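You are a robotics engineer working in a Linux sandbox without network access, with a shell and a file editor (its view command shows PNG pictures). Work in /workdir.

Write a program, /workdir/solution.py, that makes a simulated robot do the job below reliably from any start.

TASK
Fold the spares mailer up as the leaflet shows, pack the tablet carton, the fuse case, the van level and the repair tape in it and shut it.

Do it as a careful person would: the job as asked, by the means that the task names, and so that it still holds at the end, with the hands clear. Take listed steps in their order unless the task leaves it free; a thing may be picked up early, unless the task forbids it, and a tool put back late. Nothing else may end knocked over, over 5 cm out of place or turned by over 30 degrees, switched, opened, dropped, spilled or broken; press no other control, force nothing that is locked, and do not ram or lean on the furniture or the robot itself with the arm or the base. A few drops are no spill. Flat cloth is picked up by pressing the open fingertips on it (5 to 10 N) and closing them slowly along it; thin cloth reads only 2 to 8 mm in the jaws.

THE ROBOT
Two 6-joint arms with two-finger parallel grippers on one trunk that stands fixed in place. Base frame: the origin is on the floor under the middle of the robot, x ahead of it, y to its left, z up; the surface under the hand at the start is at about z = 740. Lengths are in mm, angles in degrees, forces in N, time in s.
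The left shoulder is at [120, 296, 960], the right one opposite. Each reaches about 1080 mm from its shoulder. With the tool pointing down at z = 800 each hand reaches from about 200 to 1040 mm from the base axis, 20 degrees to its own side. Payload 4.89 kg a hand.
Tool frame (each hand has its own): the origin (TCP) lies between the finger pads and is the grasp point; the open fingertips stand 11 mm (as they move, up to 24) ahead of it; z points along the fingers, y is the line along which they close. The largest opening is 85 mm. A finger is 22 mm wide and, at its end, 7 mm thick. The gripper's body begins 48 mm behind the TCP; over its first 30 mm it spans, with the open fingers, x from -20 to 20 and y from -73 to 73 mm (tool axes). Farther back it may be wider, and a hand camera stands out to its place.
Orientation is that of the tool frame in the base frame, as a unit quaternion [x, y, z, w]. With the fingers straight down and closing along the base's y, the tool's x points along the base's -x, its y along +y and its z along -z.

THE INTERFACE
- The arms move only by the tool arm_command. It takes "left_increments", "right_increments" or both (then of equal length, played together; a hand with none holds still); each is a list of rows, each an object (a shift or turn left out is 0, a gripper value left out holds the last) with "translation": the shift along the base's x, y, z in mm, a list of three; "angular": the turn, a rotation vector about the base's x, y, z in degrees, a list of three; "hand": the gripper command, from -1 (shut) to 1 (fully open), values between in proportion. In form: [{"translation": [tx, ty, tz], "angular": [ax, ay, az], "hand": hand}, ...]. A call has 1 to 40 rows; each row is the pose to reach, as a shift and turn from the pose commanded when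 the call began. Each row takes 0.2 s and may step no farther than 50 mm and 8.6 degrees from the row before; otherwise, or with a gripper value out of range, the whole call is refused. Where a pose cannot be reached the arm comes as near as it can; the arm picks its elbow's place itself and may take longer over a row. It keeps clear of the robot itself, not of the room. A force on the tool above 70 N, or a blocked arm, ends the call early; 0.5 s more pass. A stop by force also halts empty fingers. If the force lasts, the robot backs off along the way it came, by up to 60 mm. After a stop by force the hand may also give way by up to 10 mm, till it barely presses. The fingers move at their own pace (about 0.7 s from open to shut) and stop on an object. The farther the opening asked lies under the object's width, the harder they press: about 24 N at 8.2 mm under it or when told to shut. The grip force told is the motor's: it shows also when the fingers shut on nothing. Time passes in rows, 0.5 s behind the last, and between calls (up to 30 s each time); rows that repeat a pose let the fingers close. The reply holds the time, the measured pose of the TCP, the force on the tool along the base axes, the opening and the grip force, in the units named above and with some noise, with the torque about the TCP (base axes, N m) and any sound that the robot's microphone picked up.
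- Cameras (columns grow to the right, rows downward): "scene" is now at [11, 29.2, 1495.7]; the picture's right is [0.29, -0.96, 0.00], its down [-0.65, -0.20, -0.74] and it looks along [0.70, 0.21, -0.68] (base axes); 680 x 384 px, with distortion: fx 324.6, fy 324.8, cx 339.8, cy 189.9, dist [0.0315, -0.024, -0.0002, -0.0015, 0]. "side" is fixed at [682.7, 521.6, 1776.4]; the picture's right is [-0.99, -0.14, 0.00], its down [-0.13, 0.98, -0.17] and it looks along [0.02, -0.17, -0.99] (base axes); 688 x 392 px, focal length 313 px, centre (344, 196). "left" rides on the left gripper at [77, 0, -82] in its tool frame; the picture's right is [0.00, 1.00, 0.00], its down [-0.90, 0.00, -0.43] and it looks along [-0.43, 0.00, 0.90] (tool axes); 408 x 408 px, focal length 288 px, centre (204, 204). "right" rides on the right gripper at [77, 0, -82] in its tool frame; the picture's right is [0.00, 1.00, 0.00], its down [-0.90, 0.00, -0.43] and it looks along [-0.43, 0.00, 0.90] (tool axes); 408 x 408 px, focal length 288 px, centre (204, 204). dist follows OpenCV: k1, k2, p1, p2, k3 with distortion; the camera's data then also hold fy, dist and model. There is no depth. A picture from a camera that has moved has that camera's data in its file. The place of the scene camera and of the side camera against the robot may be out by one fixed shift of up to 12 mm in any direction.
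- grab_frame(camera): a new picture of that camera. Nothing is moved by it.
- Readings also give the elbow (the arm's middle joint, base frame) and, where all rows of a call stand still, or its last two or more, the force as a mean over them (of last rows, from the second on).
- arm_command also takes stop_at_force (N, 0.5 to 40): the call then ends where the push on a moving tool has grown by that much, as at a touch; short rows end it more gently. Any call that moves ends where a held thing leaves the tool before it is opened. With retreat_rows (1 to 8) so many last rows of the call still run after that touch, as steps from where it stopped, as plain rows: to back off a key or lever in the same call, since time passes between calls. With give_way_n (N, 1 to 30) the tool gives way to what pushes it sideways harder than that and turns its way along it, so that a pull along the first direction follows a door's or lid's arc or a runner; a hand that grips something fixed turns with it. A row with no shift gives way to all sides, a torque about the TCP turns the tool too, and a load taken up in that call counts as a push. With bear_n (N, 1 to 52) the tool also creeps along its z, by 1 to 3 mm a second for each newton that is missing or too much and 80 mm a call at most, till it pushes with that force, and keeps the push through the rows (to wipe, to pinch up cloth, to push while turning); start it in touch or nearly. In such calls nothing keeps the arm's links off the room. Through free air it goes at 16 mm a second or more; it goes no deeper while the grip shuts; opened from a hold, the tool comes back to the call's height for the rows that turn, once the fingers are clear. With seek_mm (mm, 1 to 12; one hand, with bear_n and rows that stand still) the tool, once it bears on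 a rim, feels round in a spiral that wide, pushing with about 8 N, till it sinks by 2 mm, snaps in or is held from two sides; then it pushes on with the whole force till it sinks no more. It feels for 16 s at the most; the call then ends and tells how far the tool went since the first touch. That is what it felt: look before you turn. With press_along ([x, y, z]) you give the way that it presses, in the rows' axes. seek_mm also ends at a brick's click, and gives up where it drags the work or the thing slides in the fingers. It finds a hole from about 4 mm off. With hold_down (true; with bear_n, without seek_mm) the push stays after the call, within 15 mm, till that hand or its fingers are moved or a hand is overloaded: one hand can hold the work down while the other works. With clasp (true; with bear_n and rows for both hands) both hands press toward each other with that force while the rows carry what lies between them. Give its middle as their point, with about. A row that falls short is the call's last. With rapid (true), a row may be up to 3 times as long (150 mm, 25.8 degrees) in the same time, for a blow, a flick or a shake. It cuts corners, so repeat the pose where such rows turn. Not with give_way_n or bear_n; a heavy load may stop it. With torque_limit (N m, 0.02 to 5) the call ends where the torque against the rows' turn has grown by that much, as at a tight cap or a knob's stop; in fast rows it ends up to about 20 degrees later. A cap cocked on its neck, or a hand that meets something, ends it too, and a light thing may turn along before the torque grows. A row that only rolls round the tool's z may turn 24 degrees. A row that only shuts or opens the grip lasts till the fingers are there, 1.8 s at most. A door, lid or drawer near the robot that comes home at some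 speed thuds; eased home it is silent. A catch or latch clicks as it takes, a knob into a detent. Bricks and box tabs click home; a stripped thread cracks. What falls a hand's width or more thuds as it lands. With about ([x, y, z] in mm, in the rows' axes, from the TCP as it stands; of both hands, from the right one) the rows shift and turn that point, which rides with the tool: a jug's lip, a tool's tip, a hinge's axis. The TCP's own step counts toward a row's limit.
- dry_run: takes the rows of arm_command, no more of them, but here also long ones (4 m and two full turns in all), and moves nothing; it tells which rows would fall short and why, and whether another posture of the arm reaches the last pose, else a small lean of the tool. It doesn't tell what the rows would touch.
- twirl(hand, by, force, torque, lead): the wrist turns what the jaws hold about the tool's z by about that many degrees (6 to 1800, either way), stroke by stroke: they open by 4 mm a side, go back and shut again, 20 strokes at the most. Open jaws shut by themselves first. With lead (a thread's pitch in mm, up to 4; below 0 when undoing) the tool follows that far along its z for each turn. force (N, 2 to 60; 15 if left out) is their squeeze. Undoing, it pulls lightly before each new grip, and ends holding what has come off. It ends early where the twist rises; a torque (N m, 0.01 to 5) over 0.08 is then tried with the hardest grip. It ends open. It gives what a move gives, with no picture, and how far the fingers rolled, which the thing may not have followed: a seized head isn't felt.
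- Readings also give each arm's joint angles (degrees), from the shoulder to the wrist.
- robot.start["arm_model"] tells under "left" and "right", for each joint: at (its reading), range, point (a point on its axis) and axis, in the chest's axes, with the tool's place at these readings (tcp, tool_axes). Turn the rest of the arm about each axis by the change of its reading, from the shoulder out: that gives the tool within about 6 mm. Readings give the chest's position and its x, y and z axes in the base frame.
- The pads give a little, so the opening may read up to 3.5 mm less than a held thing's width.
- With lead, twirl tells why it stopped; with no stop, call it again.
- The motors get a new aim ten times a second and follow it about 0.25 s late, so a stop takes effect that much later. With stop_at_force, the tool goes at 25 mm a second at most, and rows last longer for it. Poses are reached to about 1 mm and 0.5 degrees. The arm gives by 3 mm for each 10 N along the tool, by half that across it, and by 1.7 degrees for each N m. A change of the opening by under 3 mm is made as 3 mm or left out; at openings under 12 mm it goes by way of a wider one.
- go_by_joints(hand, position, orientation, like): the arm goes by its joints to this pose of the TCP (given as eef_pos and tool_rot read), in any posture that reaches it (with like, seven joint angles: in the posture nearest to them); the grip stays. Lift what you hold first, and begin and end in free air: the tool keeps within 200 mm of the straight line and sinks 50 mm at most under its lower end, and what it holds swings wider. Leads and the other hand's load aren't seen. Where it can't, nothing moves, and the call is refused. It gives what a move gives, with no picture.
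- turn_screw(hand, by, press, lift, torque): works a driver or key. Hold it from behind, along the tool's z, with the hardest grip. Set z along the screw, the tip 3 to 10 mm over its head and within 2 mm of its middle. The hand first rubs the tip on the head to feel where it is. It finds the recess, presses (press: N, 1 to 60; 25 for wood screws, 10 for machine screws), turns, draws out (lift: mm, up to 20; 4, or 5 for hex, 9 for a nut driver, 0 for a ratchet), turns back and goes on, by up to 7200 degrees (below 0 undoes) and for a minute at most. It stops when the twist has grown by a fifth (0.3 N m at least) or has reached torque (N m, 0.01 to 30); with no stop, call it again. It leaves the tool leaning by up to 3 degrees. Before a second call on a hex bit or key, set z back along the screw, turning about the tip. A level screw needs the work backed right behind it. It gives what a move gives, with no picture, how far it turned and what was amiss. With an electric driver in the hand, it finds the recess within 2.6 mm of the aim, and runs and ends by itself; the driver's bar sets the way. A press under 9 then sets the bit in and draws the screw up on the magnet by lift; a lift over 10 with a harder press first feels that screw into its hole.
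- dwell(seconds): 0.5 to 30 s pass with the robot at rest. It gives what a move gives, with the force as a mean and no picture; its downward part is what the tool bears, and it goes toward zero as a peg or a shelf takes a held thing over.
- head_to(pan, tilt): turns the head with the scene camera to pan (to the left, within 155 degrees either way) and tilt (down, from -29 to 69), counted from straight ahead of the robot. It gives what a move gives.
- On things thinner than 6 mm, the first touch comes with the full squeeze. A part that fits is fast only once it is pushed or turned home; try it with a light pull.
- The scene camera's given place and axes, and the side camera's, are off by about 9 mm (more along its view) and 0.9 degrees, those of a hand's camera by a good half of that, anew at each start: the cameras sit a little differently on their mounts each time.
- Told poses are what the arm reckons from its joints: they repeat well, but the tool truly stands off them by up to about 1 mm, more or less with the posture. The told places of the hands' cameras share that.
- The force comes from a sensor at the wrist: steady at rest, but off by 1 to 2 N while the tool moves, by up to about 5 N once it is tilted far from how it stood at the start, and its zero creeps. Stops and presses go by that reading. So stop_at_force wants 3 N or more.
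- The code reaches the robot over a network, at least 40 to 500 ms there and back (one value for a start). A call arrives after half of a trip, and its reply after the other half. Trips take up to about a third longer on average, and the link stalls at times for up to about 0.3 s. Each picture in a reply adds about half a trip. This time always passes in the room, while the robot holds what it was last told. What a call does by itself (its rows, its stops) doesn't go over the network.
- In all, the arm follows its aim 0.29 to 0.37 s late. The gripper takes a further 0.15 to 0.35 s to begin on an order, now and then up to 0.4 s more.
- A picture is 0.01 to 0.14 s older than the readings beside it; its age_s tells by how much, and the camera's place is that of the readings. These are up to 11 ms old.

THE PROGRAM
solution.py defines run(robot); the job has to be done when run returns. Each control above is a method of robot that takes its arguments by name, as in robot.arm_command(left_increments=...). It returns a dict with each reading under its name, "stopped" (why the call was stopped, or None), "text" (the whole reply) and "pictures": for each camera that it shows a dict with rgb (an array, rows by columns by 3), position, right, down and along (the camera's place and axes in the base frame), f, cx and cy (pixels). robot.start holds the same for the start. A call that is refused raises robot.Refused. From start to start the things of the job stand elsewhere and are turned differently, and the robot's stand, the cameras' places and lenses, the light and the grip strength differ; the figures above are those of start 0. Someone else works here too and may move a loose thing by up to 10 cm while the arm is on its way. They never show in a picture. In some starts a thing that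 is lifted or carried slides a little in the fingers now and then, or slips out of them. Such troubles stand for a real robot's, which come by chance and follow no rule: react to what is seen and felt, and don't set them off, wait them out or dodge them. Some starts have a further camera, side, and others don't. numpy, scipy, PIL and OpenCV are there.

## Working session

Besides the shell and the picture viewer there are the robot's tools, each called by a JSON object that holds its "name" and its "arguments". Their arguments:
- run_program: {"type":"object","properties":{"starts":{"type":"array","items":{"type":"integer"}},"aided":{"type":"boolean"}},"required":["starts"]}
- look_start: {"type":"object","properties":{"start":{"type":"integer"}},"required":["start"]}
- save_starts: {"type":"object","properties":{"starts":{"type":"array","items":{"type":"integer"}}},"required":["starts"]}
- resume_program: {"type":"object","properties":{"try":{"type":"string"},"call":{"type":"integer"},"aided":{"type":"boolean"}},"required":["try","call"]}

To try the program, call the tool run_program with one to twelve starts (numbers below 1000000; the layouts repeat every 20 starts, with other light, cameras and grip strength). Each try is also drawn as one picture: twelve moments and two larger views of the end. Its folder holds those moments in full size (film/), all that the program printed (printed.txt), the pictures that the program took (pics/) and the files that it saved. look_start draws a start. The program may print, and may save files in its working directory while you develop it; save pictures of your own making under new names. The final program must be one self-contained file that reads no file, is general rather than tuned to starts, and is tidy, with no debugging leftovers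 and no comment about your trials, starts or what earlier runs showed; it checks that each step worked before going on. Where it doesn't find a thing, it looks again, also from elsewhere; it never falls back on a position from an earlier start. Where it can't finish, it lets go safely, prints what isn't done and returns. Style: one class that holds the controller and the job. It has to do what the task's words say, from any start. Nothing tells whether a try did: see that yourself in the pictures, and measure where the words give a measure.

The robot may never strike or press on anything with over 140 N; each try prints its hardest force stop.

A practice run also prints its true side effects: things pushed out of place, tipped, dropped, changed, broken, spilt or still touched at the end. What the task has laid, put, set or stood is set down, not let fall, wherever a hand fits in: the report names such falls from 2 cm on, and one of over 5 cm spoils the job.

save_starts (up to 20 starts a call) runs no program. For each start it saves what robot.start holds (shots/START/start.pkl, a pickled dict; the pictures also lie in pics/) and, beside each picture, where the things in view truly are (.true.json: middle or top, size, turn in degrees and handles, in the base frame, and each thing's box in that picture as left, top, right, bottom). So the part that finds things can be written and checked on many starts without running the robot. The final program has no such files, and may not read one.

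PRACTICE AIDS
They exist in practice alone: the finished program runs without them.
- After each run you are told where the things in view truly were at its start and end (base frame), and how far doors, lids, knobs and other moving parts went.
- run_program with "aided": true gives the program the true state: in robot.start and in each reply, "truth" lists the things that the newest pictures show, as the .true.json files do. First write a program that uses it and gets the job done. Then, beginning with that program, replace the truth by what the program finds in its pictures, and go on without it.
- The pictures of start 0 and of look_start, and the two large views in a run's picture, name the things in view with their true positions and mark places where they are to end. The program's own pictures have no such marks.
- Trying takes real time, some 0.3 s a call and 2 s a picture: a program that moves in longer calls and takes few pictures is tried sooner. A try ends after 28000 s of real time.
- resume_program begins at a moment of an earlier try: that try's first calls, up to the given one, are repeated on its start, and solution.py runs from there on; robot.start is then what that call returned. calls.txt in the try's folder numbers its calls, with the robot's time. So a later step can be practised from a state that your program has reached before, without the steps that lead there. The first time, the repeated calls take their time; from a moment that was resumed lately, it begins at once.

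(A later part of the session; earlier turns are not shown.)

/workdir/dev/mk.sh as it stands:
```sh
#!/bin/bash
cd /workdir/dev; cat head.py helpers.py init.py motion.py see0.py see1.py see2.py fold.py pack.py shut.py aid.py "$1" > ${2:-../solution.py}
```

```bash
cd /workdir; cat src/b_motion.py src/f_shut.py
```

```text
    # ------------------------------------------------------------------ moving the arms

    def measured(self, hand):
        return (np.array(self.readings[hand + "_eef_pos"], float),
                Rotation.from_quat(self.readings[hand + "_tool_rot"]).as_matrix())

    def opening(self, hand):
        return self.readings[hand + "_grip_width"]

    def take_readings(self, reply):
        self.readings = reply
        self.clicks += "".join(re.findall(r"heard:.*", reply["text"])).count("click")

    def wait(self, seconds):
        self.take_readings(self.robot.dwell(seconds=seconds))

    def rows(self, hand, path):
        """Cuts a path into rows that the arm accepts."""
        last, rows = self.aim[hand], []
        for pose in path:
            spin = Rotation.from_matrix(pose.R @ last.R.T).as_rotvec(degrees=True)
            count = max(np.linalg.norm(pose.p - last.p) / pose.pace, np.linalg.norm(spin) / min(8.3, pose.pace / 2.5))
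            count = max(1, int(np.ceil(count - 1e-6)))
            gap = last.gap if pose.gap is None else pose.gap
            rows += [Pose(last.p + (pose.p - last.p) * t, Rotation.from_rotvec(spin * t, degrees=True).as_matrix() @ last.R, gap)
                     for t in np.arange(1, count + 1) / count]
            last = rows[-1]
        return rows

    def increments(self, hand, rows):
        start = self.aim[hand]
        return [{"translation": (row.p - start.p).round(3).tolist(),
                 "angular": Rotation.from_matrix(row.R @ start.R.T).as_rotvec(degrees=True).round(4).tolist(),
                 "hand": float(np.clip(2 * row.gap / OPEN - 1, -1, 1))} for row in rows]

    def move(self, paths, **options):
        """Plays one path for each hand named, together.  Tells whether a touch that was asked for ended it."""
        todo = {hand: self.rows(hand, path) for hand, path in paths.items()}
        while any(todo.values()):
            count = min(40, max(map(len, todo.values())))
            batch = {hand: (rows + rows[-1:] * 40)[:count] for hand, rows in todo.items() if rows}
            self.take_readings(self.robot.arm_command(
                **{hand + "_increments": self.increments(hand, rows) for hand, rows in batch.items()}, **options))
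            stop = self.readings["stopped"] or ""
            row = re.search(r"row (\d+)", stop)
            done = int(np.clip(int(row.group(1)), 1, count)) if row else count
            for hand, rows in batch.items():
                short = f"{hand} hand out of reach" in self.readings["text"]
                self.aim[hand] = rows[done - 1]
                if stop or short or "bear_n" in options:
                    self.aim[hand] = Pose(*self.measured(hand), rows[done - 1].gap)
                todo[hand] = self.rows(hand, rows[done - 1:] * bool(stop) + todo[hand][count:])
            if stop and "left the tool" not in stop:
                if "as much as was asked" in stop:
                    return True
                raise RuntimeError(stop)
            for hand, rows in batch.items():
                if not stop and np.linalg.norm(self.aim[hand].p - rows[-1].p) > 25:
                    raise RuntimeError(f"the {hand} hand fell short of its aim")
        return False

    def go(self, hand, *path, **options):
        return self.move({hand: path}, **options)

    def jaws(self, hand, gap):
        self.go(hand, self.aim[hand]._replace(gap=gap))

    def pinches(self, hand):
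        """Whether the shut jaws have card between them."""
        return self.aim[hand].gap == SHUT and 1.5 < self.opening(hand) < 11

    def check_pinch(self, hand, what):
        if not self.pinches(hand):
            raise RuntimeError(f"the {hand} hand has no hold on the {what}")

    def pinch(self, hand, what):
        self.jaws(hand, SHUT)
        self.check_pinch(hand, what)

    def travel(self, hand, goal):
        """Goes up, across and down to a pose, high enough to pass over the mailer as it stands."""
        height = TABLE + (265 if self.angles["back"] else 150)
        way = []
        if np.linalg.norm((goal.p - self.aim[hand].p)[:2]) > 40:
            for pose in (self.aim[hand], goal):
                pose = shifted(pose, UP * max(0.0, height - pose.p[2]), pace=FAST)
                while spare_reach(hand, pose) < 10 and np.linalg.norm(ARM_AXIS[hand] - pose.p[:2]) > 600:
                    pose = shifted(pose, 10 * heading(homeward(hand, pose.p)))
                way += [pose, pose]
        self.go(hand, *way, goal)

    def park(self, hand):
        """Takes a hand out of the other one's way and out of the head's view."""
        if np.linalg.norm(self.aim[hand].p - PARKING[hand]) > 10:
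            self.travel(hand, Pose(PARKING[hand], axes(-UP, (-1, 0, 0))))

    def back_off(self, hand):
        """Opens a hand, draws it back along its fingers and then forward, away from an upright lid."""
        if self.aim[hand].p[2] < TABLE + 200:
            self.jaws(hand, min(OPEN, self.opening(hand) + 28))
            steep = self.aim[hand].R[2, 2] < -0.85
            path = [drawn_back(self.aim[hand], 55 if steep else 90, pace=BRISK)]
            if self.angles["back"] and abs(self.local(path[0].p)[1]) < 120:
                path.append(shifted(path[0], self.along(0, -60, 60), pace=FAST))
            self.go(hand, *path)

    # ------------------------------------------------------------------ poses on the mailer

    def along(self, *direction):
        return turn(UP, self.yaw) @ vec(*direction)

    def world(self, *point):
        return self.origin + self.along(*point)

    def local(self, points):
        return (points - self.origin) @ turn(UP, self.yaw)

    def tip(self, point, z, x, gap=SHUT, pace=FAST):
        """The pose that has the fingertips, once shut, at a point of the mailer's frame."""
        rotation = turn(UP, self.yaw) @ axes(z, x)
        return Pose(self.world(*point) - rotation[:, 2] * finger_length(SHUT), rotation, gap, pace)

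    def open_tips(self, point, z, x, gap, pace=FAST):
        """The pose that has this point midway between the fingertips, as they stand at this opening."""
        return drawn_back(self.tip(point, z, x, gap, pace), finger_length(gap) - finger_length(SHUT))

    def leaning(self, side, point, lean, gap=SHUT, pace=FAST, x=(0, -1, 0)):
        """As `tip`, with the hand leaning out toward its own side."""
        return self.tip(point, (-side * sind(lean), 0, -cosd(lean)), x, gap, pace)

    def lookout(self, side):
        """Where a hand waits, clear of the mailer and with its camera on it."""
        return self.leaning(side, (side * 110, -60, 195), 20, OPEN)

    def top_view(self, side):
        """Where a hand's camera looks down into the mailer and on the lid's flaps."""
        return self.leaning(side, (side * 85, 10, 280), 8, OPEN)

    def let_go(self, side):
        self.back_off(HAND[side])
        self.go(HAND[side], self.lookout(side))

    # ------------------------------------------------------------------ shutting

    def crease_flap(self, hand, crease, flat, lean_to, tilt, deepest):
        """Folds a flap of the upright lid forward, and past 110 degrees squeezes it toward the lid.

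        `flat` is the way the flap points at first; the hand leans by `tilt` toward `lean_to`.
        """
        flat, lean_to, forward = vec(*flat), vec(*lean_to), vec(0, -1, 0)
        z = -flat * cosd(tilt) - lean_to * sind(tilt)
        x = lean_to * cosd(tilt) - flat * sind(tilt)

        def at(angle, pace):
            clear = 1.5 + max(13.5 * cosd(angle) - 7 * sind(angle), 6.3 * cosd(angle), 0)
            ahead, out = 30 * sind(angle) - clear * cosd(angle), 30 * cosd(angle) + clear * sind(angle)
            gap = max(ahead + np.interp(angle, (110, 145), (17, 1.5)), 14 if angle < 90 else 0)
            tips = vec(*crease) + flat * out + forward * (ahead - gap / 2) - x * 11 * (tilt > 0)
            return self.open_tips(tips, z, x, gap, pace)

        start = at(-30, BRISK)
        self.go(hand, *[drawn_back(start, 70, pace=FAST)] * 3, start,
                *[at(angle, SLOW) for angle in np.linspace(-30, deepest, int(deepest / 9.5) + 4)])
        self.wait(4)
        back = [at(angle, BRISK) for angle in np.arange(deepest - 18, deepest / 2, -18)]
        self.go(hand, *back, drawn_back(back[-1], 60, pace=BRISK))

    def fold_tuck_flap(self):
        """The left hand holds the lid by its edge while the right one creases the tuck flap."""
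        def at(back, pace=FAST):
            return drawn_back(self.tip((-77, LID_PLANE, 106), (cosd(25), 0, -sind(25)), UP, 60.0, pace), back)

        self.locate(-1)
        self.go("left", self.leaning(-1, (-200, 0, 210), 45, 60.0), at(100), at(100), at(0, BRISK))
        self.pinch("left", "lid")
        self.locate(1)
        self.go("right", self.leaning(1, (60, -20, 270), 0, x=(1, -1, 0)))
        self.crease_flap("right", (-35, LID_PLANE, 169.2), UP, (1, 0, 0), 0, 112)
        self.angles["tuck"] = 62.0
        self.go("right", shifted(self.aim["right"], self.along(60, -90, 0), pace=FAST))
        self.check_pinch("left", "lid")
        self.let_go(-1)

    def fold_wing(self, side):
        """The other hand holds the front wall while this one creases a wing of the lid till it stays square."""
        hand, wing = HAND[side], HAND[side] + " wing"
        self.pinch_front_wall(-side, 30.0, 5, 31)
        self.go(HAND[-side], shifted(self.aim[HAND[-side]], -UP * 4, pace=SLOW))
        self.locate(side)
        for deepest in (160, 164, 168):
            self.go(hand, self.leaning(side, (side * 200, 30, 190), 45, x=(-side, 0, 1)))
            self.crease_flap(hand, (side * 87, LID_PLANE, 106), (side, 0, 0), UP, 45, deepest)
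            self.angles[wing] = 90.0
            self.go(hand, self.lookout(side))
            self.locate(side, self.top_view(side))
            if self.crease_angle(wing, 0, 120) >= 80:
                self.let_go(-side)
                return
        raise RuntimeError(f"the {wing} will not stay in")

    def lid_pose(self, elevation, lean, gap, pace=SLOW):
        """The right hand with one finger on the lid, near its edge, and the other before the tuck flap."""
        outward, normal = vec(0, -cosd(elevation), sind(elevation)), vec(0, sind(elevation), cosd(elevation))
        touch = vec(0, 59, 59.8) + 84 * outward + 1.5 * normal
        middle = touch - gap / 2 * vec(0, cosd(lean), sind(lean))
        return self.open_tips(middle, (0, sind(lean), -cosd(lean)), (1, 0, 0), gap, pace)

    def shut_lid(self):
        """Brings the lid down with the tuck flap held in, so that it passes behind the front wall."""
        self.park("left")
        self.locate(1)
        if self.angles["lid"]:
            self.angles["lid"] = self.crease_angle("lid", 2, 92)
        start = 90 - self.angles["lid"]
        self.go("right", self.leaning(1, (120, 40, 260), 20, x=(1, 0, 0)))
        if start > 25:
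            wide = shifted(self.lid_pose(start + 2, 60 - start, 66.0, BRISK), self.along(0, 10 * sind(start), 10 * cosd(start) - 3))
            self.go("right", *[drawn_back(wide, 70, pace=FAST)] * 3, wide, wide,
                    *[self.lid_pose(e, 62 - e, 34.0) for e in np.linspace(start, 22, 17)],
                    *[self.lid_pose(21, lean, gap) for lean, gap in ((30, 40.0), (20, 50.0), (10, 60.0), (0, 66.0))])
        else:
            self.go("right", *[self.lid_pose(e, 0, 66.0, FAST) for e in (start + 15, start + 15)])
        self.angles.update(lid=90.0, tuck=88.0)
        self.go("right", *[self.lid_pose(e, 0, 66.0, 5.0) for e in (14, 8, 3)])
        self.go("right", shifted(self.aim["right"], -UP * 12, pace=3.0), stop_at_force=15)
        self.wait(3)
        self.go("right", shifted(self.aim["right"], UP * 30, pace=SLOW), self.lookout(1))
        self.wait(3)
        self.locate(1)
        if self.crease_angle("lid", 2, 96) < 82:
            raise RuntimeError("the lid will not stay shut")

    def shut(self):
        self.insist(self.fold_tuck_flap)
        for side in (-1, 1):
            self.insist(self.fold_wing, side, tries=2)
        self.insist(self.shut_lid)

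    # ------------------------------------------------------------------ the job

    def free_hands(self):
        for hand in SIDE:
            self.back_off(hand)

    def insist(self, step, *arguments, tries=3):
        """Runs a step; after a mishap both hands let go and the step begins anew."""
        for _ in range(tries - 1):
            try:
                return step(*arguments)
            except RuntimeError as mishap:
                print(f"Trying again: {mishap}.")
                self.free_hands()
        return step(*arguments)

    def run(self):
        stages = [("finding the things", self.survey), ("folding the mailer", self.fold),
                  ("packing it", self.pack), ("shutting it", self.shut)]
        try:
            while stages:
                stages[0][1]()
                del stages[0]
            print("The mailer is folded, packed and shut.")
        except (RuntimeError, self.robot.Refused) as mishap:
            print(f"Stopped: {mishap}.  Not done: {', '.join(name for name, _ in stages)}.")
        try:
            self.free_hands()
            for hand in SIDE:
                self.park(hand)
        except (RuntimeError, self.robot.Refused) as mishap:
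            print(f"The hands could not be drawn back all the way: {mishap}.")


def run(robot):
    MailerJob(robot).run()
```

```bash
cd /workdir; cat src/c_see.py
```

```text
    # ------------------------------------------------------------------ seeing the table

    def picture(self, camera):
        shot = self.robot.grab_frame(camera=camera)["pictures"][camera]
        return {**shot, "position": np.array(shot["position"], float)}

    def look(self, hand):
        """A picture from a hand in free air, once it has come to rest."""
        self.go(hand, self.aim[hand])
        self.aim[hand] = Pose(*self.measured(hand), self.aim[hand].gap)
        return remounted(self.picture(hand), self.mount_errors[hand])

    def watch(self, hand, point, height):
        """A picture of a point of the table from above, or aslant if it is far."""
        self.park(HAND[-SIDE[hand]])
        home = homeward(hand, point)
        for slant in range(0, 56, 4):
            pose = swung(overlook(point, height, home), point, heading(home + 90), slant)
            pose = shifted(pose, UP * max(0, TABLE + height - pose.p[2]))
            if spare_reach(hand, pose) > 15:
                break
        self.travel(hand, pose)
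        return self.look(hand)

    def views(self):
        """Pictures of the whole table: from the head, turned several ways, and then from the hands."""
        for pan, tilt in ((8, 47), (28, 42), (-12, 45)):
            for hand in SIDE:
                self.park(hand)
            self.take_readings(self.robot.head_to(pan=pan, tilt=tilt))
            yield self.picture("scene")
        for side, hand in HAND.items():
            for ahead, aside in ((0, 200), (250, 250), (300, 0)):
                yield self.watch(hand, self.workplace + vec(ahead, -side * aside, 0), 330)

    def find_table(self, shot):
        """Finds the table's outline and what stands on it."""
        centre = vec(680, 0, TABLE)
        points, colours, seen = plan_view(shot, centre, 850, 4.0)
        colours = cv2.GaussianBlur(colours, (0, 0), 1) + 4
        middle = seen & (np.linalg.norm(points - centre, axis=2) < 200)
        warmth = np.log(colours[..., 0] / colours[..., 2])
        wood = (seen & (points[..., 0] > 100) & (warmth > 0.62 * np.median(warmth[middle]))
                & (colours[..., 0] > 0.3 * np.median(colours[middle, 0])))
        labels, _ = ndimage.label(ndimage.binary_opening(wood, iterations=2))
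        if not labels[middle].any():
            raise RuntimeError("no table is to be seen")
        top = ndimage.binary_fill_holes(labels == np.bincount(labels[middle & (labels > 0)]).argmax())
        hull = cv2.fillPoly(np.zeros(top.shape, "u1"), [cv2.convexHull(np.argwhere(top)[:, ::-1].astype("i4"))], 1)
        rim = (top & ~ndimage.binary_erosion(top) & ndimage.binary_erosion(seen, iterations=3)
               & ~ndimage.binary_erosion(hull, iterations=25))

        def sides(angle):
            found = []
            for outward in (heading(angle + 90), heading(angle + 180), heading(angle - 90)):
                offsets = (points[rim] - centre) @ outward
                votes = ndimage.gaussian_filter1d(np.histogram(offsets, 500, (0, 1000))[0].astype(float), 2)
                found.append((votes.max() ** 2, 2 * votes.argmax() + 1))
            return np.array(found).T

        angle = max(np.arange(-30, 90, 0.5), key=lambda a: sides(a)[0].sum())
        front, end, back = sides(angle)[1]
        self.edge, self.inward, self.depth = heading(angle), heading(angle - 90), front + back
        self.corner = centre - self.inward * front - self.edge * end
        labels, _ = ndimage.label(ndimage.binary_opening((self.inside_table(points) > 25) & seen & ~top, iterations=2))
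        standing = points[(labels > 0) & (np.bincount(labels.ravel())[labels] > 900)][::3]
        # The leaflet leans back over the table behind its foot.
        taken = np.vstack([standing + self.inward * behind for behind in (0, 50, 100, 150, 200)] + [centre * 10])
        self.fixtures = cKDTree(taken[:, :2])

    def refine_edge(self, shot):
        """Puts the table's front edge right by a picture from a hand, which is truer than the head's."""
        points, colours, seen = plan_view(shot, self.origin, 330, 2.0)
        wood, inside = brownish(colours, seen), (points - self.corner) @ self.inward

        def share(middle):
            strip = seen & (abs(inside - middle) < 4)
            return wood[strip].mean() if strip.sum() > 100 else np.nan

        step, offset = max((np.nan_to_num(share(offset + 4) - share(offset - 4)), offset) for offset in range(-50, 51, 2))
        if step > 0.35:
            self.corner = self.corner + self.inward * offset

    def inside_table(self, points):
        """How far points lie inside the table's outline."""
        local = (np.atleast_2d(points)[..., :2] - self.corner[:2]) @ np.array([self.edge[:2], self.inward[:2]]).T
        return np.minimum(local.min(-1), self.depth - local[..., 1])

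    def calibrate(self, hand):
        """Finds how a hand's camera sits on its mount, from four views of the table."""
        centre, shots = self.workplace + vec(60, 0, 0), []
        for swing, back, height in ((-45, 70, 230), (0, -60, 190), (45, 70, 230), (0, 0, 270)):
            azimuth = homeward(hand, centre) + swing
            self.go(hand, overlook(centre + heading(azimuth) * back, height, azimuth))
            shots.append(self.look(hand))
        self.mount_errors[hand] = self.mount_error(shots, centre)
        self.park(hand)

    def mount_error(self, shots, centre):
        """The error of a camera's mount that makes its pictures of the table's grain agree."""
        views = []
        for shot in shots:
            points, colours, seen = plan_view(shot, centre, 330, 1.0)
            usable = brownish(colours, seen) & (self.inside_table(points) > 10) & (self.gaps(points).min(0) > 40)
            grey = np.log(colours.sum(2) + 12)
            detail = cv2.GaussianBlur(grey, (0, 0), 1.2) - cv2.GaussianBlur(grey, (0, 0), 7)
            views.append((np.clip(128 + 900 * detail, 0, 255).astype("u1"), ndimage.binary_erosion(usable, iterations=14)))
        pairs = []
        for (a, (first, here)), (b, (second, there)) in combinations(enumerate(views), 2):
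            marks = cv2.goodFeaturesToTrack(first, 150, 0.02, 9, mask=(here & there).astype("u1"), blockSize=9)
            if marks is None:
                continue
            moved = cv2.calcOpticalFlowPyrLK(first, second, marks, None, winSize=(21, 21), maxLevel=2)[0]
            back = cv2.calcOpticalFlowPyrLK(second, first, moved, None, winSize=(21, 21), maxLevel=2)[0]
            good = np.linalg.norm(back - marks, axis=2)[:, 0] < 0.3
            spots = [points[0, 0] + np.pad(cells[good, 0, ::-1], ((0, 0), (0, 1))) for cells in (marks, moved)]
            pairs.append([(shots[i], np.column_stack(project(shots[i], at)[:2])) for i, at in zip((a, b), spots)])

        def misfits(error):
            spots = [[table_points(remounted(shot, error), pixels) for shot, pixels in pair] for pair in pairs]
            return np.concatenate([(a - b)[:, :2].ravel() for a, b in spots] + [error / (5, 5, 5, 0.6, 0.6, 0.6)])

        error = np.zeros(6)
        for scale in (3.0, 0.5):
            error = optimize.least_squares(misfits, error, loss="cauchy", f_scale=scale).x
        return error

    # ------------------------------------------------------------------ seeing the mailer

    def search_mailer(self, shot, centre, radius, yaws, cell):
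        """The likeliest place and heading of the mailer over a wide area, by its level edges."""
        points, directions, _ = visible_edges(self.angles, (shot["position"] - centre) @ turn(UP, np.mean(yaws)))
        half, layers, places = int(300 / cell), [], []
        for height in (2.0, 60.0):
            chosen = (abs(points[:, 2] - height) < 5) & (abs(directions[:, 2]) < 0.2)
            if chosen.any():
                grid, colours, seen = plan_view(shot, centre, radius + 300, cell, height)
                layers.append((chosen, cv2.GaussianBlur(edge_field(colours, seen), (0, 0), 3.5 / cell)))
        for yaw in yaws:
            rotation, score = turn(UP, yaw), 0
            for chosen, field in layers:
                i, j, _ = np.round(points[chosen] @ rotation.T / cell + half).astype(int).T
                dx, dy, _ = rotation @ directions[chosen].T
                stencil = np.zeros((2 * half + 1, 2 * half + 1, 2), "f4")
                stencil[i, j] = np.column_stack([dx * dx - dy * dy, -2 * dx * dy])
                score = score + cv2.matchTemplate(field, stencil, cv2.TM_CCORR)
            i, j = np.unravel_index(score.argmax(), score.shape)
            places.append((score.max(), vec(*grid[i + half, j + half, :2], TABLE), yaw))
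        return max(places, key=lambda place: place[0])[1:]

    def fit_mailer(self, shot, field, origin, yaw):
        """Improves a guess at the mailer's place.  Returns how well it fits, the place and the heading."""
        edges = visible_edges(self.angles, (shot["position"] - origin) @ turn(UP, yaw))
        change = np.zeros(3)
        for blur, step in ((3.0, 4.0), (1.0, 1.5)):
            soft = cv2.GaussianBlur(field, (0, 0), blur)
            best = optimize.minimize(
                lambda c: -edge_match(shot, soft, edges, origin + vec(c[0], c[1], 0), yaw + c[2] / 2).mean(), change,
                method="Nelder-Mead", options={"initial_simplex": change + step * np.eye(4, 3), "xatol": 0.05})
            change = best.x
        return -best.fun, origin + vec(change[0], change[1], 0), yaw + change[2] / 2

    def track(self, shot):
        """Measures the mailer's place in a picture from a hand.  Tells whether it was found."""
        colours = shot["rgb"].astype("f4")
        field = edge_field(colours, np.ones(colours.shape[:2], bool))
        near = self.fit_mailer(shot, field, self.origin, self.yaw)
        far = self.fit_mailer(shot, field, *self.search_mailer(shot, self.origin, 130, self.yaw + np.arange(-30, 31, 2), 2.5))
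        fit, origin, yaw = far if far[0] > 1.15 * near[0] else near
        if DBG is not None: DBG.append((near, far))
        if fit > 0.1:
            self.origin, self.yaw, self.view = origin, wrap(yaw), (shot, field)
        return fit > 0.1

    def find_blank(self):
        """Measures the blank's place with the left hand; looks all over the table if it is not where it was."""
        def found():
            return any(self.track(self.watch("left", self.world(0, 20, 0), height)) for height in (250, 340))

        if self.origin is not None and found():
            return
        for shot in self.views():
            middle = self.corner + self.edge * 550 + self.inward * 280
            self.origin, self.yaw = self.search_mailer(shot, middle, 380, np.arange(-180, 180, 2.5), 3.0)
            if found():
                return
        raise RuntimeError("the blank is not to be seen")

    def locate(self, side, first=None):
        """Measures the mailer's place with the hand of this side, from a second point of view if need be."""
        for pose in (first or self.lookout(side), self.top_view(side), self.lookout(side)):
            self.travel(HAND[side], pose)
            if self.track(self.look(HAND[side])):
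                return
        raise RuntimeError("the mailer is not to be seen")

    def crease_angle(self, name, least, most):
        """The angle of a panel's crease that agrees best with the picture in which the mailer was last found."""
        shot, field = self.view
        soft, eye = cv2.GaussianBlur(field, (0, 0), 1.3), self.local(shot["position"])
        moving = [name]
        for panel, (parent, *_) in PANELS.items():
            moving += [panel] * (parent in moving)

        def fit(angle):
            edges = visible_edges({**self.angles, name: angle}, eye)
            matches = edge_match(shot, soft, edges, self.origin, self.yaw)[np.isin(edges[2], moving)]
            return matches.sum() / np.sqrt(len(matches) + 1)

        return float(max(range(least, most + 1, 2), key=fit))

    # ------------------------------------------------------------------ seeing the things

    def spot_item(self, shot, name, centre, radius, cell, floor=0.0):
        """The place and heading of a thing that is `floor` over the table and near `centre`, or None."""
        length, width, height = ITEMS[name]
        points, colours, seen = plan_view(shot, centre, radius + 60, cell, floor + height / 2)
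        seen &= self.inside_table(points) > -30
        body, key = item_colours(name, colours, seen)
        labels, _ = ndimage.label(ndimage.binary_closing(ndimage.binary_opening(body), iterations=int(np.ceil(2 / cell))))
        eye, found = shot["position"] - UP * (TABLE + floor), []
        for label in np.unique(labels[key & (labels > 0)]):
            blob = labels == label
            if (blob & key).sum() * cell ** 2 < 0.04 * length * width or (ndimage.binary_dilation(blob) & ~seen).any():
                continue
            outline = cv2.convexHull((points[blob] - eye)[:, :2].astype("f4"))[:, 0]
            foot, top = (outline * float((eye[2] - z) / (eye[2] - height / 2)) for z in (0, height))
            area, core = cv2.intersectConvexConvex(foot, top)
            if area < 0.2 * length * width:
                continue
            angle = cv2.minAreaRect(core)[2]
            for yaw in (angle, angle + 90):
                # The far edges are those of the top; the near ones take in a side, too, if it is lit.
                frame = turn(UP, yaw)[:2, :2]
                low, high = (top @ frame).min(0), (top @ frame).max(0)
                excess = high - low - (length, width) + 1
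                flank = np.clip(excess, 0, np.maximum(0, np.maximum(low, -high)) * height / (eye[2] - height))
                misfit = abs(excess - flank).max()
                if misfit < 5 + 5 * cell:
                    found.append((misfit, vec(*(eye[:2] + frame @ (low + high + np.sign(low) * flank) / 2), TABLE), yaw))
        return min(found, key=lambda place: place[0])[1:] if found else None

    def sight(self, name, shot):
        """Measures a thing's place in a picture from a hand.  Tells whether it was found."""
        place = self.spot_item(shot, name, self.items[name][0], 130, 0.8)
        self.items[name] = place or self.items[name]
        return bool(place)

    def search_items(self, names):
        """Looks all over the table for these things."""
        missing = list(names)
        for shot in self.views():
            for name in missing[:]:
                place = self.spot_item(shot, name, self.workplace + vec(220, 120, 0), 600, 2.0)
                if place:
                    self.items[name] = place
                    missing.remove(name)
            if not missing:
                return
        raise RuntimeError(f"the {missing[0]} is not to be seen")

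    def look_at_item(self, name, hand):
        """Measures a thing's place with a hand; looks all over the table if it is not where it was."""
        for _ in range(3):
            if any(self.sight(name, self.watch(hand, self.items[name][0], height)) for height in (150, 280)):
                return
            self.search_items([name])
            hand = self.nearer_hand(name)
        raise RuntimeError(f"the {name} is not to be made out")

    def nearer_hand(self, name):
        return min(SIDE, key=lambda hand: np.linalg.norm(self.items[name][0][:2] - ARM_AXIS[hand]))

    def lies_in_mailer(self, name, shot):
        """Whether a thing's colour shows inside the mailer's walls."""
        length, width, height = ITEMS[name]
        points, colours, seen = plan_view(shot, self.origin, 150, 1.0, STOWAGE[name][2] + height)
        inside = (abs(self.local(points)[..., :2]) < (90, 55)).all(2)
        return (item_colours(name, colours, seen)[1] & inside).sum() > 0.04 * length * width

    def gaps(self, points, but=None):
        """For each thing that lies about, how far the points are from it."""
        gaps = [np.full(points.shape[:-1], np.inf)]
        for name, (centre, yaw) in self.items.items():
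            if name != but:
                beyond = abs((points - centre) @ turn(UP, yaw))[..., :2] - vec(*ITEMS[name][:2]) / 2
                gaps.append(np.linalg.norm(np.maximum(beyond, 0), axis=-1) + np.minimum(beyond.max(-1), 0))
        return np.array(gaps)

    def clearance(self, points, but=None):
        """The least distance from points to the leaflet and to the things that lie about."""
        points = np.atleast_2d(points)
        return min(self.gaps(points, but).min(), self.fixtures.query(points[:, :2], distance_upper_bound=120)[0].min())

    def elbow_room(self, hand, pose):
        """How far an arm stays from the leaflet, which is 265 high and leans back by half of that."""
        points = skeleton(hand, pose)
        heights = np.minimum(points[:, 2] - TABLE, 265)
        across = self.fixtures.query(points[:, :2] - np.outer(heights / 2, self.inward[:2]), distance_upper_bound=120)[0]
        return np.hypot(across, points[:, 2] - TABLE - heights).min() - ARM_RADIUS

    def choose_workplace(self):
        """A place that both hands reach, with table under the mailer and room from the leaflet."""
        facing = turn(UP, WORK_YAW)
        borne = np.array([(x, y, 0) for x, y in ((98, -57), (-98, -57), (140, -15), (-140, -15))]) @ facing.T
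        covered = np.vstack([BLANK[::4], [(x, y, 0) for x in (250, 320) for y in (-40, 40)]]) @ facing.T

        def cost(place):
            room = self.fixtures.query((place + covered)[:, :2], distance_upper_bound=50)[0].min()
            return (np.linalg.norm((place - vec(520, 0, TABLE)) * (1.5, 1, 1))
                    + 5 * max(0, 40 - self.inside_table(place + borne).min())
                    + 3 * max(0, 620 - self.depth + (place - self.corner) @ self.inward)
                    + 5 * max(0, 50 - room))

        return min((vec(x, y, TABLE) for x in range(440, 601, 10) for y in range(-100, 121, 10)), key=cost)

    def survey(self):
        self.find_table(next(self.views()))
        self.workplace = self.choose_workplace()
        self.search_items(ITEMS)
        for hand in SIDE:
            self.calibrate(hand)
        for name in reversed(ITEMS):
            self.look_at_item(name, self.nearer_hand(name))
        self.find_blank()
        self.refine_edge(self.view[0])
```

```bash
cd /workdir; cat src/d_items.py src/dev.py src/mk.sh
```

```text
    # ------------------------------------------------------------------ handling the things

    def crowding(self, name, hand, pose):
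        """By how much the fingers, a low camera and the arm come too near to other things in this pose."""
        fingers = [pose.p + pose.R @ (x, way * (pose.gap / 2 + 7), z) for way in (-1, 1) for x, z in ((-8, 15), (8, 15), (8, -15))]
        camera = pose.p + pose.R @ CAMERA
        return (max(0, 16 - self.clearance(fingers, name)) + max(0, 40 - self.elbow_room(hand, pose))
                + max(0, min(35 - self.clearance(camera, name), TABLE + 50 - camera[2])))

    def plan_grasp(self, name, hand, packing=False):
        """The plainest grasp of a thing within the hand's reach, or None.

        For packing, the jaws span the thing's width and the hand leans, so that it will clear the lid.
        """
        centre, yaw = self.items[name]
        length, width, height = ITEMS[name]
        home, is_round = homeward(hand, centre), length == width
        ways = (product((0, 2), (20, 14), (0,)) if packing else product(range(4), (0, 12, 22, 30, 37, 43), (0, 1)))
        grasps = []
        for (quarter, tilt, off_centre), skew in product(ways, (0, -10, 10, -20, 20, -30, 30)):
            along, span = (width, length) if quarter % 2 else (length, width)
            square = (home if is_round else yaw) + 90 * quarter
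            gap = span if is_round else (span + 22 * abs(sind(skew))) / cosd(skew)
            if gap > 69 or abs(wrap(square + skew - home)) > 105 or (is_round and off_centre):
                continue
            out = heading(square + skew)
            rotation = axes(-out * sind(tilt) - UP * cosd(tilt), out)
            tips = centre + heading(square) * off_centre * (along / 2 - 17) + UP * max(height - 12, 4 + 11 * sind(tilt))
            pose = Pose(tips - rotation[:, 2] * finger_length(span), rotation, min(OPEN, gap + 26))
            if min(spare_reach(hand, shifted(pose, UP * rise)) for rise in (0, 40)) > 7:
                cost = (abs(tilt - 20 * packing) + (0.1 if is_round else 1.5) * abs(skew)
                        + 6 * off_centre + 30 * (quarter % 2) + 8 * self.crowding(name, hand, pose))
                grasps.append(Grasp(cost, pose, span))
        return min(grasps, key=lambda grasp: grasp.cost, default=None)

    def holds(self, hand):
        """Whether the part-shut jaws are kept apart by a thing."""
        return self.opening(hand) > self.aim[hand].gap + 1

    def draw_nearer(self, name):
        """Drags a far thing toward an arm, with the fingertips on its top.  Tells whether an arm could."""
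        centre = self.items[name][0]
        for hand in (self.nearer_hand(name), HAND[-SIDE[self.nearer_hand(name)]]):
            home = heading(homeward(hand, centre))
            touch = fingertip_on(hand, centre + UP * ITEMS[name][2] - home * 12, 48)
            if 2 < spare_reach(hand, touch) < 160 and self.elbow_room(hand, touch) > 20:
                self.park(HAND[-SIDE[hand]])
                self.rub(hand, touch, lambda pose: shifted(pose, home * 55, pace=5.0), 4)
                self.look_at_item(name, hand)
                return True
        return False

    def pick(self, name, hand, packing=False):
        """Takes a thing that has just been looked at, and lifts it off the table.  Returns the grasp."""
        for _ in range(3):
            planned, grasp = self.items[name][0], self.plan_grasp(name, hand, packing)
            if not grasp:
                raise RuntimeError(f"the {name} is out of reach")
            near = drawn_back(shifted(grasp.pose, UP * 26), 12)
            self.travel(hand, drawn_back(near, 50))
            self.go(hand, near)
            self.sight(name, self.look(hand))
            if np.linalg.norm(self.items[name][0] - planned) < 8:
                break
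        pose = shifted(grasp.pose, self.items[name][0] - planned, pace=SLOW)
        if self.go(hand, pose, stop_at_force=8):
            raise RuntimeError(f"a finger met something beside the {name}")
        self.jaws(hand, grasp.span - (7 if name == "repair tape" else 9))
        self.go(hand, shifted(self.aim[hand], UP * 30, pace=SLOW))
        if not self.holds(hand) or self.opening(hand) > grasp.span + 5:
            self.go(hand, shifted(self.aim[hand], -UP * 28, pace=SLOW), stop_at_force=4)
            raise RuntimeError(f"the {name} was not gripped")
        return grasp._replace(pose=pose)

    def haul(self, hand, goal):
        """Carries a thing to a pose: as low as it is held, but over any card in the way, the arm over the leaflet."""
        start = self.aim[hand]
        card = self.world(0, 0, 0) + np.vstack(
            [EDGES[name][0] @ R.T + p for name, (R, p) in folded(self.angles).items()]) @ turn(UP, self.yaw).T
        near = cKDTree(np.linspace(start.p, goal.p, 30)[:, :2]).query(card[:, :2])[0] < 100
        height = max(start.p[2], goal.p[2], card[near, 2].max(initial=0) + 45)
        for extra in range(0, 101, 20):
            way = [shifted(pose, UP * (height + extra - pose.p[2]), pace=35.0) for pose in (start, goal)]
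            if min(self.elbow_room(hand, row) for row in self.rows(hand, way) if row.p[2] > height + extra - 1) > 25:
                break
        self.go(hand, *way, goal)

    def set_down(self, name, hand, goal, play, *way):
        """Lowers a thing along a way until it rests at `goal`, and lets go of it."""
        if not self.holds(hand):
            raise RuntimeError(f"the {name} slipped out")
        self.go(hand, *way, shifted(goal, UP * 5, pace=SLOW), shifted(goal, -UP * 9, pace=3.0), stop_at_force=4)
        if self.aim[hand].p[2] > goal.p[2] + 12:
            raise RuntimeError(f"something is in the way of the {name}")
        self.jaws(hand, self.opening(hand) + play)
        self.go(hand, shifted(self.aim[hand], UP * 30, pace=SLOW), drawn_back(shifted(self.aim[hand], UP * 45), 55, pace=FAST))

    def put_back(self, name, hand, grasp):
        """Returns a thing that is still in the hand to where it was taken from."""
        if self.holds(hand):
            home = grasp.pose._replace(gap=None)
            self.go(hand, shifted(self.aim[hand], UP * 20, pace=SLOW))
            self.haul(hand, shifted(home, UP * 30))
            self.set_down(name, hand, home, 20)

    def work_ground(self):
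        """Points of the table that the blank and the hands need at the place of work."""
        lanes = [(side * x, y, 0) for side in HAND for x in (190, 250, 310, 370) for y in (-50, 20, 90)]
        return self.workplace + np.vstack([BLANK, lanes]) @ turn(UP, WORK_YAW).T

    def within_reach(self, points, side, margin=0):
        """Which points the hand of this side reaches with ease, its arm passing wide of the mailer's lid."""
        out = points[..., :2] - ARM_AXIS[HAND[side]]
        lid = (self.workplace + heading(WORK_YAW + 90) * LID_PLANE)[:2] - ARM_AXIS[HAND[side]]
        reach = np.linalg.norm(out, axis=-1)
        passing = np.linalg.norm(lid - out * np.clip(out @ lid / reach ** 2, 0, 1)[..., None], axis=-1)
        aside = side * (points - self.workplace) @ heading(WORK_YAW)
        return np.min([reach - 425, 885 - reach, passing - 160, aside], axis=0) > margin

    def plan_move(self, name, hand):
        """Where this hand had best put a thing, to be out of the way and ready for packing: the cost and the spot."""
        grasp = self.plan_grasp(name, hand)
        spots = np.array([(x, y, TABLE) for x in range(250, 900, 10) for y in range(-500, 700, 10)])
        busy = cKDTree(np.vstack([self.work_ground(), swept([(self.origin, self.yaw)] + self.route())])[:, :2])
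        room, apart = busy.query(spots[:, :2])[0], self.gaps(spots, name).min(0)
        leaflet = self.fixtures.query(spots[:, :2])[0]
        # Until the blank has been fetched, the left side is kept for it.
        sides = HAND if self.angles["front"] else (1,)
        usable = (np.any([self.within_reach(spots, side, 15) for side in sides], axis=0) & (room > 62) & (apart > 55)
                  & (leaflet > 90) & (self.inside_table(spots) > 50) & ((spots - self.corner) @ self.inward < self.depth - 210))
        costs = (np.maximum(0, 90 - room) + 1.5 * np.maximum(0, 75 - apart) + np.maximum(0, 140 - leaflet)
                 + np.maximum(0, 90 - self.inside_table(spots)) + 0.05 * np.linalg.norm(spots - self.workplace, axis=1)
                 + 15 * (np.linalg.norm(spots[:, :2] - ARM_AXIS[HAND[-SIDE[hand]]], axis=1) < 900))
        for cost, spot in sorted(zip(costs[usable], spots[usable]), key=lambda option: option[0]) if grasp else ():
            goal = self.placing(name, hand, grasp, spot)
            if spare_reach(hand, goal) > 30 and self.crowding(name, hand, goal) < 3:
                return grasp.cost + cost, hand, spot
        return np.inf, hand, None

    def placing(self, name, hand, grasp, spot):
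        """The pose that sets a thing down on a spot, with the hand turned toward its arm."""
        centre = self.items[name][0]
        turned = swung(grasp.pose, centre, UP, homeward(hand, spot) - bearing(grasp.pose.R[:, 0]))
        return shifted(turned, spot - centre)

    def set_aside(self, name):
        """Moves a thing to a free spot, with the hand that does that best."""
        self.look_at_item(name, self.nearer_hand(name))
        for _ in range(6):
            cost, hand, spot = min(self.plan_move(name, hand) for hand in SIDE)
            if cost < 160 or not self.draw_nearer(name):
                break
        if spot is None:
            raise RuntimeError(f"there is no way to move the {name}")
        self.park(HAND[-SIDE[hand]])
        grasp = self.pick(name, hand)
        goal = self.placing(name, hand, grasp, spot)._replace(gap=None)
        try:
            self.haul(hand, shifted(goal, UP * 30))
            self.set_down(name, hand, goal, 20)
        except RuntimeError:
            self.put_back(name, hand, grasp)
            raise
        self.items[name] = (spot, self.items[name][1] + bearing(goal.R[:, 0]) - bearing(grasp.pose.R[:, 0]))
        self.park(hand)

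    def clear_way(self, way):
        """Sets aside what the blank would run into, on this way or at the place of work.  Tells whether it did."""
        gaps = [self.gaps(points)[1:].min(1) for points in (swept([(self.origin, self.yaw)]), swept(way), self.work_ground())]
        crowding = [name for name, now, passing, working in zip(self.items, *gaps) if passing < min(8, now - 3) or working < 18]
        for name in crowding:
            self.insist(self.set_aside, name)
        return bool(crowding)

    def side_of(self, name):
        return 1 if self.local(self.items[name][0])[0] > 0 else -1

    def handy(self, name):
        """Whether a thing lies where the hand of its side can take it for packing."""
        side = self.side_of(name)
        grasp = self.plan_grasp(name, HAND[side], packing=True)
        return self.within_reach(self.items[name][0], side) and grasp and grasp.cost < 150

    def bring_nearer(self):
        for name in sorted(self.items, key=lambda name: np.linalg.norm(self.items[name][0] - self.workplace)):
            if not self.handy(name):
                self.insist(self.set_aside, name)

    def stow(self, name):
        """Puts a thing in its place in the mailer."""
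        if (abs(self.local(self.items[name][0])[:2]) < (110, 80)).all():
            return
        if not self.handy(name):
            self.set_aside(name)
        side = self.side_of(name)
        hand = HAND[side]
        self.park(HAND[-side])
        self.locate(side)
        self.look_at_item(name, hand)
        grasp = self.pick(name, hand, packing=True)
        centre = self.items[name][0]
        facing = swung(grasp.pose, centre, UP, self.yaw - 90 - bearing(grasp.pose.R[:, 0]), gap=None)
        try:
            if self.local(centre)[1] > 140:
                self.haul(hand, shifted(grasp.pose, self.world(side * 245, 140, 30) - centre, gap=None))
            self.haul(hand, shifted(facing, self.world(side * 245, -10, 30) - centre))
            centre = self.hold_of(name, hand, centre - facing.p)
            goal = facing._replace(p=self.world(*STOWAGE[name]) - centre)
            above = shifted(goal, self.along(0, -14, 74 - STOWAGE[name][2]), pace=35.0)
            self.go(hand, shifted(self.aim[hand], UP * 44, pace=BRISK), above, above)
            self.set_down(name, hand, goal, 7, shifted(goal, UP * 25, pace=SLOW))
        except RuntimeError:
            self.put_back(name, hand, grasp)
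            raise
        self.travel(hand, self.top_view(side))
        if not self.lies_in_mailer(name, self.look(hand)):
            raise RuntimeError(f"the {name} does not show in the mailer")

    def hold_of(self, name, hand, expected):
        """Where the middle of a thing's underside is from the TCP, as it may have slid in the fingers."""
        shot = self.look(hand)
        middle = self.aim[hand].p + expected
        place = self.spot_item(shot, name, middle, 60, 0.6, middle[2] - TABLE)
        return expected if place is None else expected + (place[0] - middle) * (1, 1, 0)

    def pack(self):
        for name in ITEMS:
            self.insist(self.stow, name, tries=5)
            del self.items[name]



# ---------------------------------------------------------------- development wrapper
import builtins, json, inspect, time
np.set_printoptions(suppress=True,precision=1)
LOG=[]; MOCK=False; DBG=None
def print(*a):
    LOG.append(' '.join(str(x) for x in a))
    if MOCK: builtins.print(*a)
    else: open('log.txt','w').write('\n'.join(LOG)+'\n')
NAMES={'front wall':'front','back wall':'back','tuck flap':'tuck','left lid wing':'left wing','right lid wing':'right wing'}
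class Spy:
    def __init__(s,robot):
        s._r=robot; s.start=robot.start; s.Refused=robot.Refused; s.tr={}; s.n=0; s.fresh={}; s.take(robot.start)
    def take(s,o):
        if o.get('truth'): s.fresh={}
        for t in o.get('truth',[]) or []:
            n=t['name'].replace('spares mailer ',''); n=NAMES.get(n,n)
            if 'centre' in t and n in list(ITEMS)+['spares mailer'] and n in s.tr and not MOCK:
                d=vec(*t['centre'])-s.tr[n]['centre']
                if n in ITEMS and np.linalg.norm(d)>15 and t['centre'][2]<752 and s.tr[n]['centre'][2]<752: print('   MOVED',s.n,n,d)
            s.tr[n]=t; s.fresh[n]=t
    def __getattr__(s,name):
        f=getattr(s._r,name)
        def call(**kw):
            o=f(**kw); s.take(o); s.n+=1
            if o.get('stopped') and not MOCK and 'as much as' not in o['stopped']: print('   STOP',s.n,o['stopped'][:110],where())
            for l in o.get('text','').split('\n'):
                if any(w in l for w in ('short','sound','click','thud','heard')): print('   TEXT',s.n,l[:200],where())
            return o
        return call
def where(): return '/'.join([f.function for f in inspect.stack() if f.function not in('where','call','move','go','insist','<module>','<genexpr>','<listcomp>','f','run','jaws')][:2])
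def short(n): return ''.join(w[0] for w in n.split()) if ' ' in n else n
class Dev(MailerJob):
    def __init__(s,robot):
        super().__init__(Spy(robot)); s.shots=[]; s.aided=bool(robot.start.get('truth'))
    def picture(s,camera):
        shot=super().picture(camera)
        if not MOCK:
            s.shots.append(dict(n=s.robot.n,camera=camera,truth=dict(s.robot.fresh),alltruth=dict(s.robot.tr),origin=s.origin,yaw=s.yaw,angles=dict(s.angles),items=dict(s.items),mounts=s.mount_errors.copy(),table=[s.corner,s.edge,s.inward,s.depth,s.workplace],readings={k:v for k,v in s.readings.items() if k not in('pictures','truth','arm_model','text')},caller=[f.function for f in inspect.stack()[1:7]]))
            json.dump(s.shots,open('shots.json','w'),default=lambda o:np.asarray(o).tolist())
        return shot
    def tag(s): return f"{s.robot.n} t{s.readings['t']:.0f}"
    def hands(s): return ' | '+' '.join(f"{h[0].upper()} {np.round(s.readings[h+'_wrist_force'])} {s.opening(h)}" for h in('left','right'))
    def state(s):
        m=s.robot.tr.get('spares mailer')
        if not m or s.origin is None: return ''
        return 'off %s %.1f tilt %s '%(s.local(vec(*m['centre']))[:2],wrap(m['yaw']-s.yaw),m['tilt'])+' '.join(f"{short(k)}={t['now']:.0f}" for k,t in s.robot.fresh.items() if 'now' in t and abs(t['now'])>2 and abs(t['now']-s.angles[k])>2.5)
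    def note(s,tag,*cams):
        if s.aided and not MOCK:
            for c in cams: s.picture(c)
        print(s.tag(),tag,s.state() if cams else '',s.hands())
    def track(s,shot):
        global DBG; DBG=[]; o=s.origin; r=super().track(shot); n,f=DBG[0]
        print(s.tag(),'track',s.shots[-1]['camera'][0],r,'%.2f/%.2f'%(n[0],f[0]),'moved %.0f'%np.linalg.norm(s.origin-o),s.state()); return r
    def crease_angle(s,name,*a):
        r=super().crease_angle(name,*a); print('      crease',name,r,'true',s.robot.fresh.get(name,{}).get('now')); return r
    def sight(s,name,shot):
        r=super().sight(name,shot); t=s.robot.tr.get(name)
        print(s.tag(),'sight',short(name),r,*([(s.items[name][0]-t['centre'])[:2],round(wrap(s.items[name][1]-t['yaw'],180))] if t else [s.items[name][0][:2]])); return r
    def hold_of(s,name,hand,e):
        r=super().hold_of(name,hand,e); t=s.robot.tr.get(name)
        print(s.tag(),'hold',short(name),'seen',(r-e)[:2],*(['true',vec(*t['centre'])-UP*ITEMS[name][2]/2-s.aim[hand].p-e] if t else []),s.hands(),s.readings[hand+'_grasp_force']); return r
    def lies_in_mailer(s,name,shot):
        r=super().lies_in_mailer(name,shot); t=s.robot.tr.get(name); print(s.tag(),'in',short(name),r,*([s.local(vec(*t['centre']))] if t else []),s.state()); return r
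    def refine_edge(s,shot):
        c=s.corner; super().refine_edge(shot); print('table',c,bearing(s.edge),s.depth,'edge shift %.0f'%((s.corner-c)@s.inward),'now %.0f'%(s.corner@s.inward),'work',s.workplace,'mounts',s.mount_errors)
def after(name,*cams):
    def f(s,*a,**k):
        try: return getattr(MailerJob,name)(s,*a,**k)
        finally: s.note(name+str([x if isinstance(x,(str,int)) else round(float(x)) for x in a if np.isscalar(x)]),*cams)
    setattr(Dev,name,f)
for n in('twist','slide','pick','set_down','pinch','draw_nearer'): after(n)
for n in('fetch_blank','latch_side_wall','wait'): after(n,'scene')
def run(robot):
    import pickle
    class J(Dev):
        def survey(j):
            super().survey(); pickle.dump(dict(corner=j.corner,edge=j.edge,inward=j.inward,depth=j.depth,fixtures=j.fixtures.data,workplace=j.workplace),open('survey.pkl','wb'))
    j=J(robot); j.run(); j.note('end','scene')

#!/bin/bash
# mk.sh [extra runner]  -> dev build in ../solution.py
cd /workdir/src; cat a_head.py b_motion.py c_see.py d_items.py e_fold.py f_shut.py dev.py $1 > ${2:-../solution.py}
```

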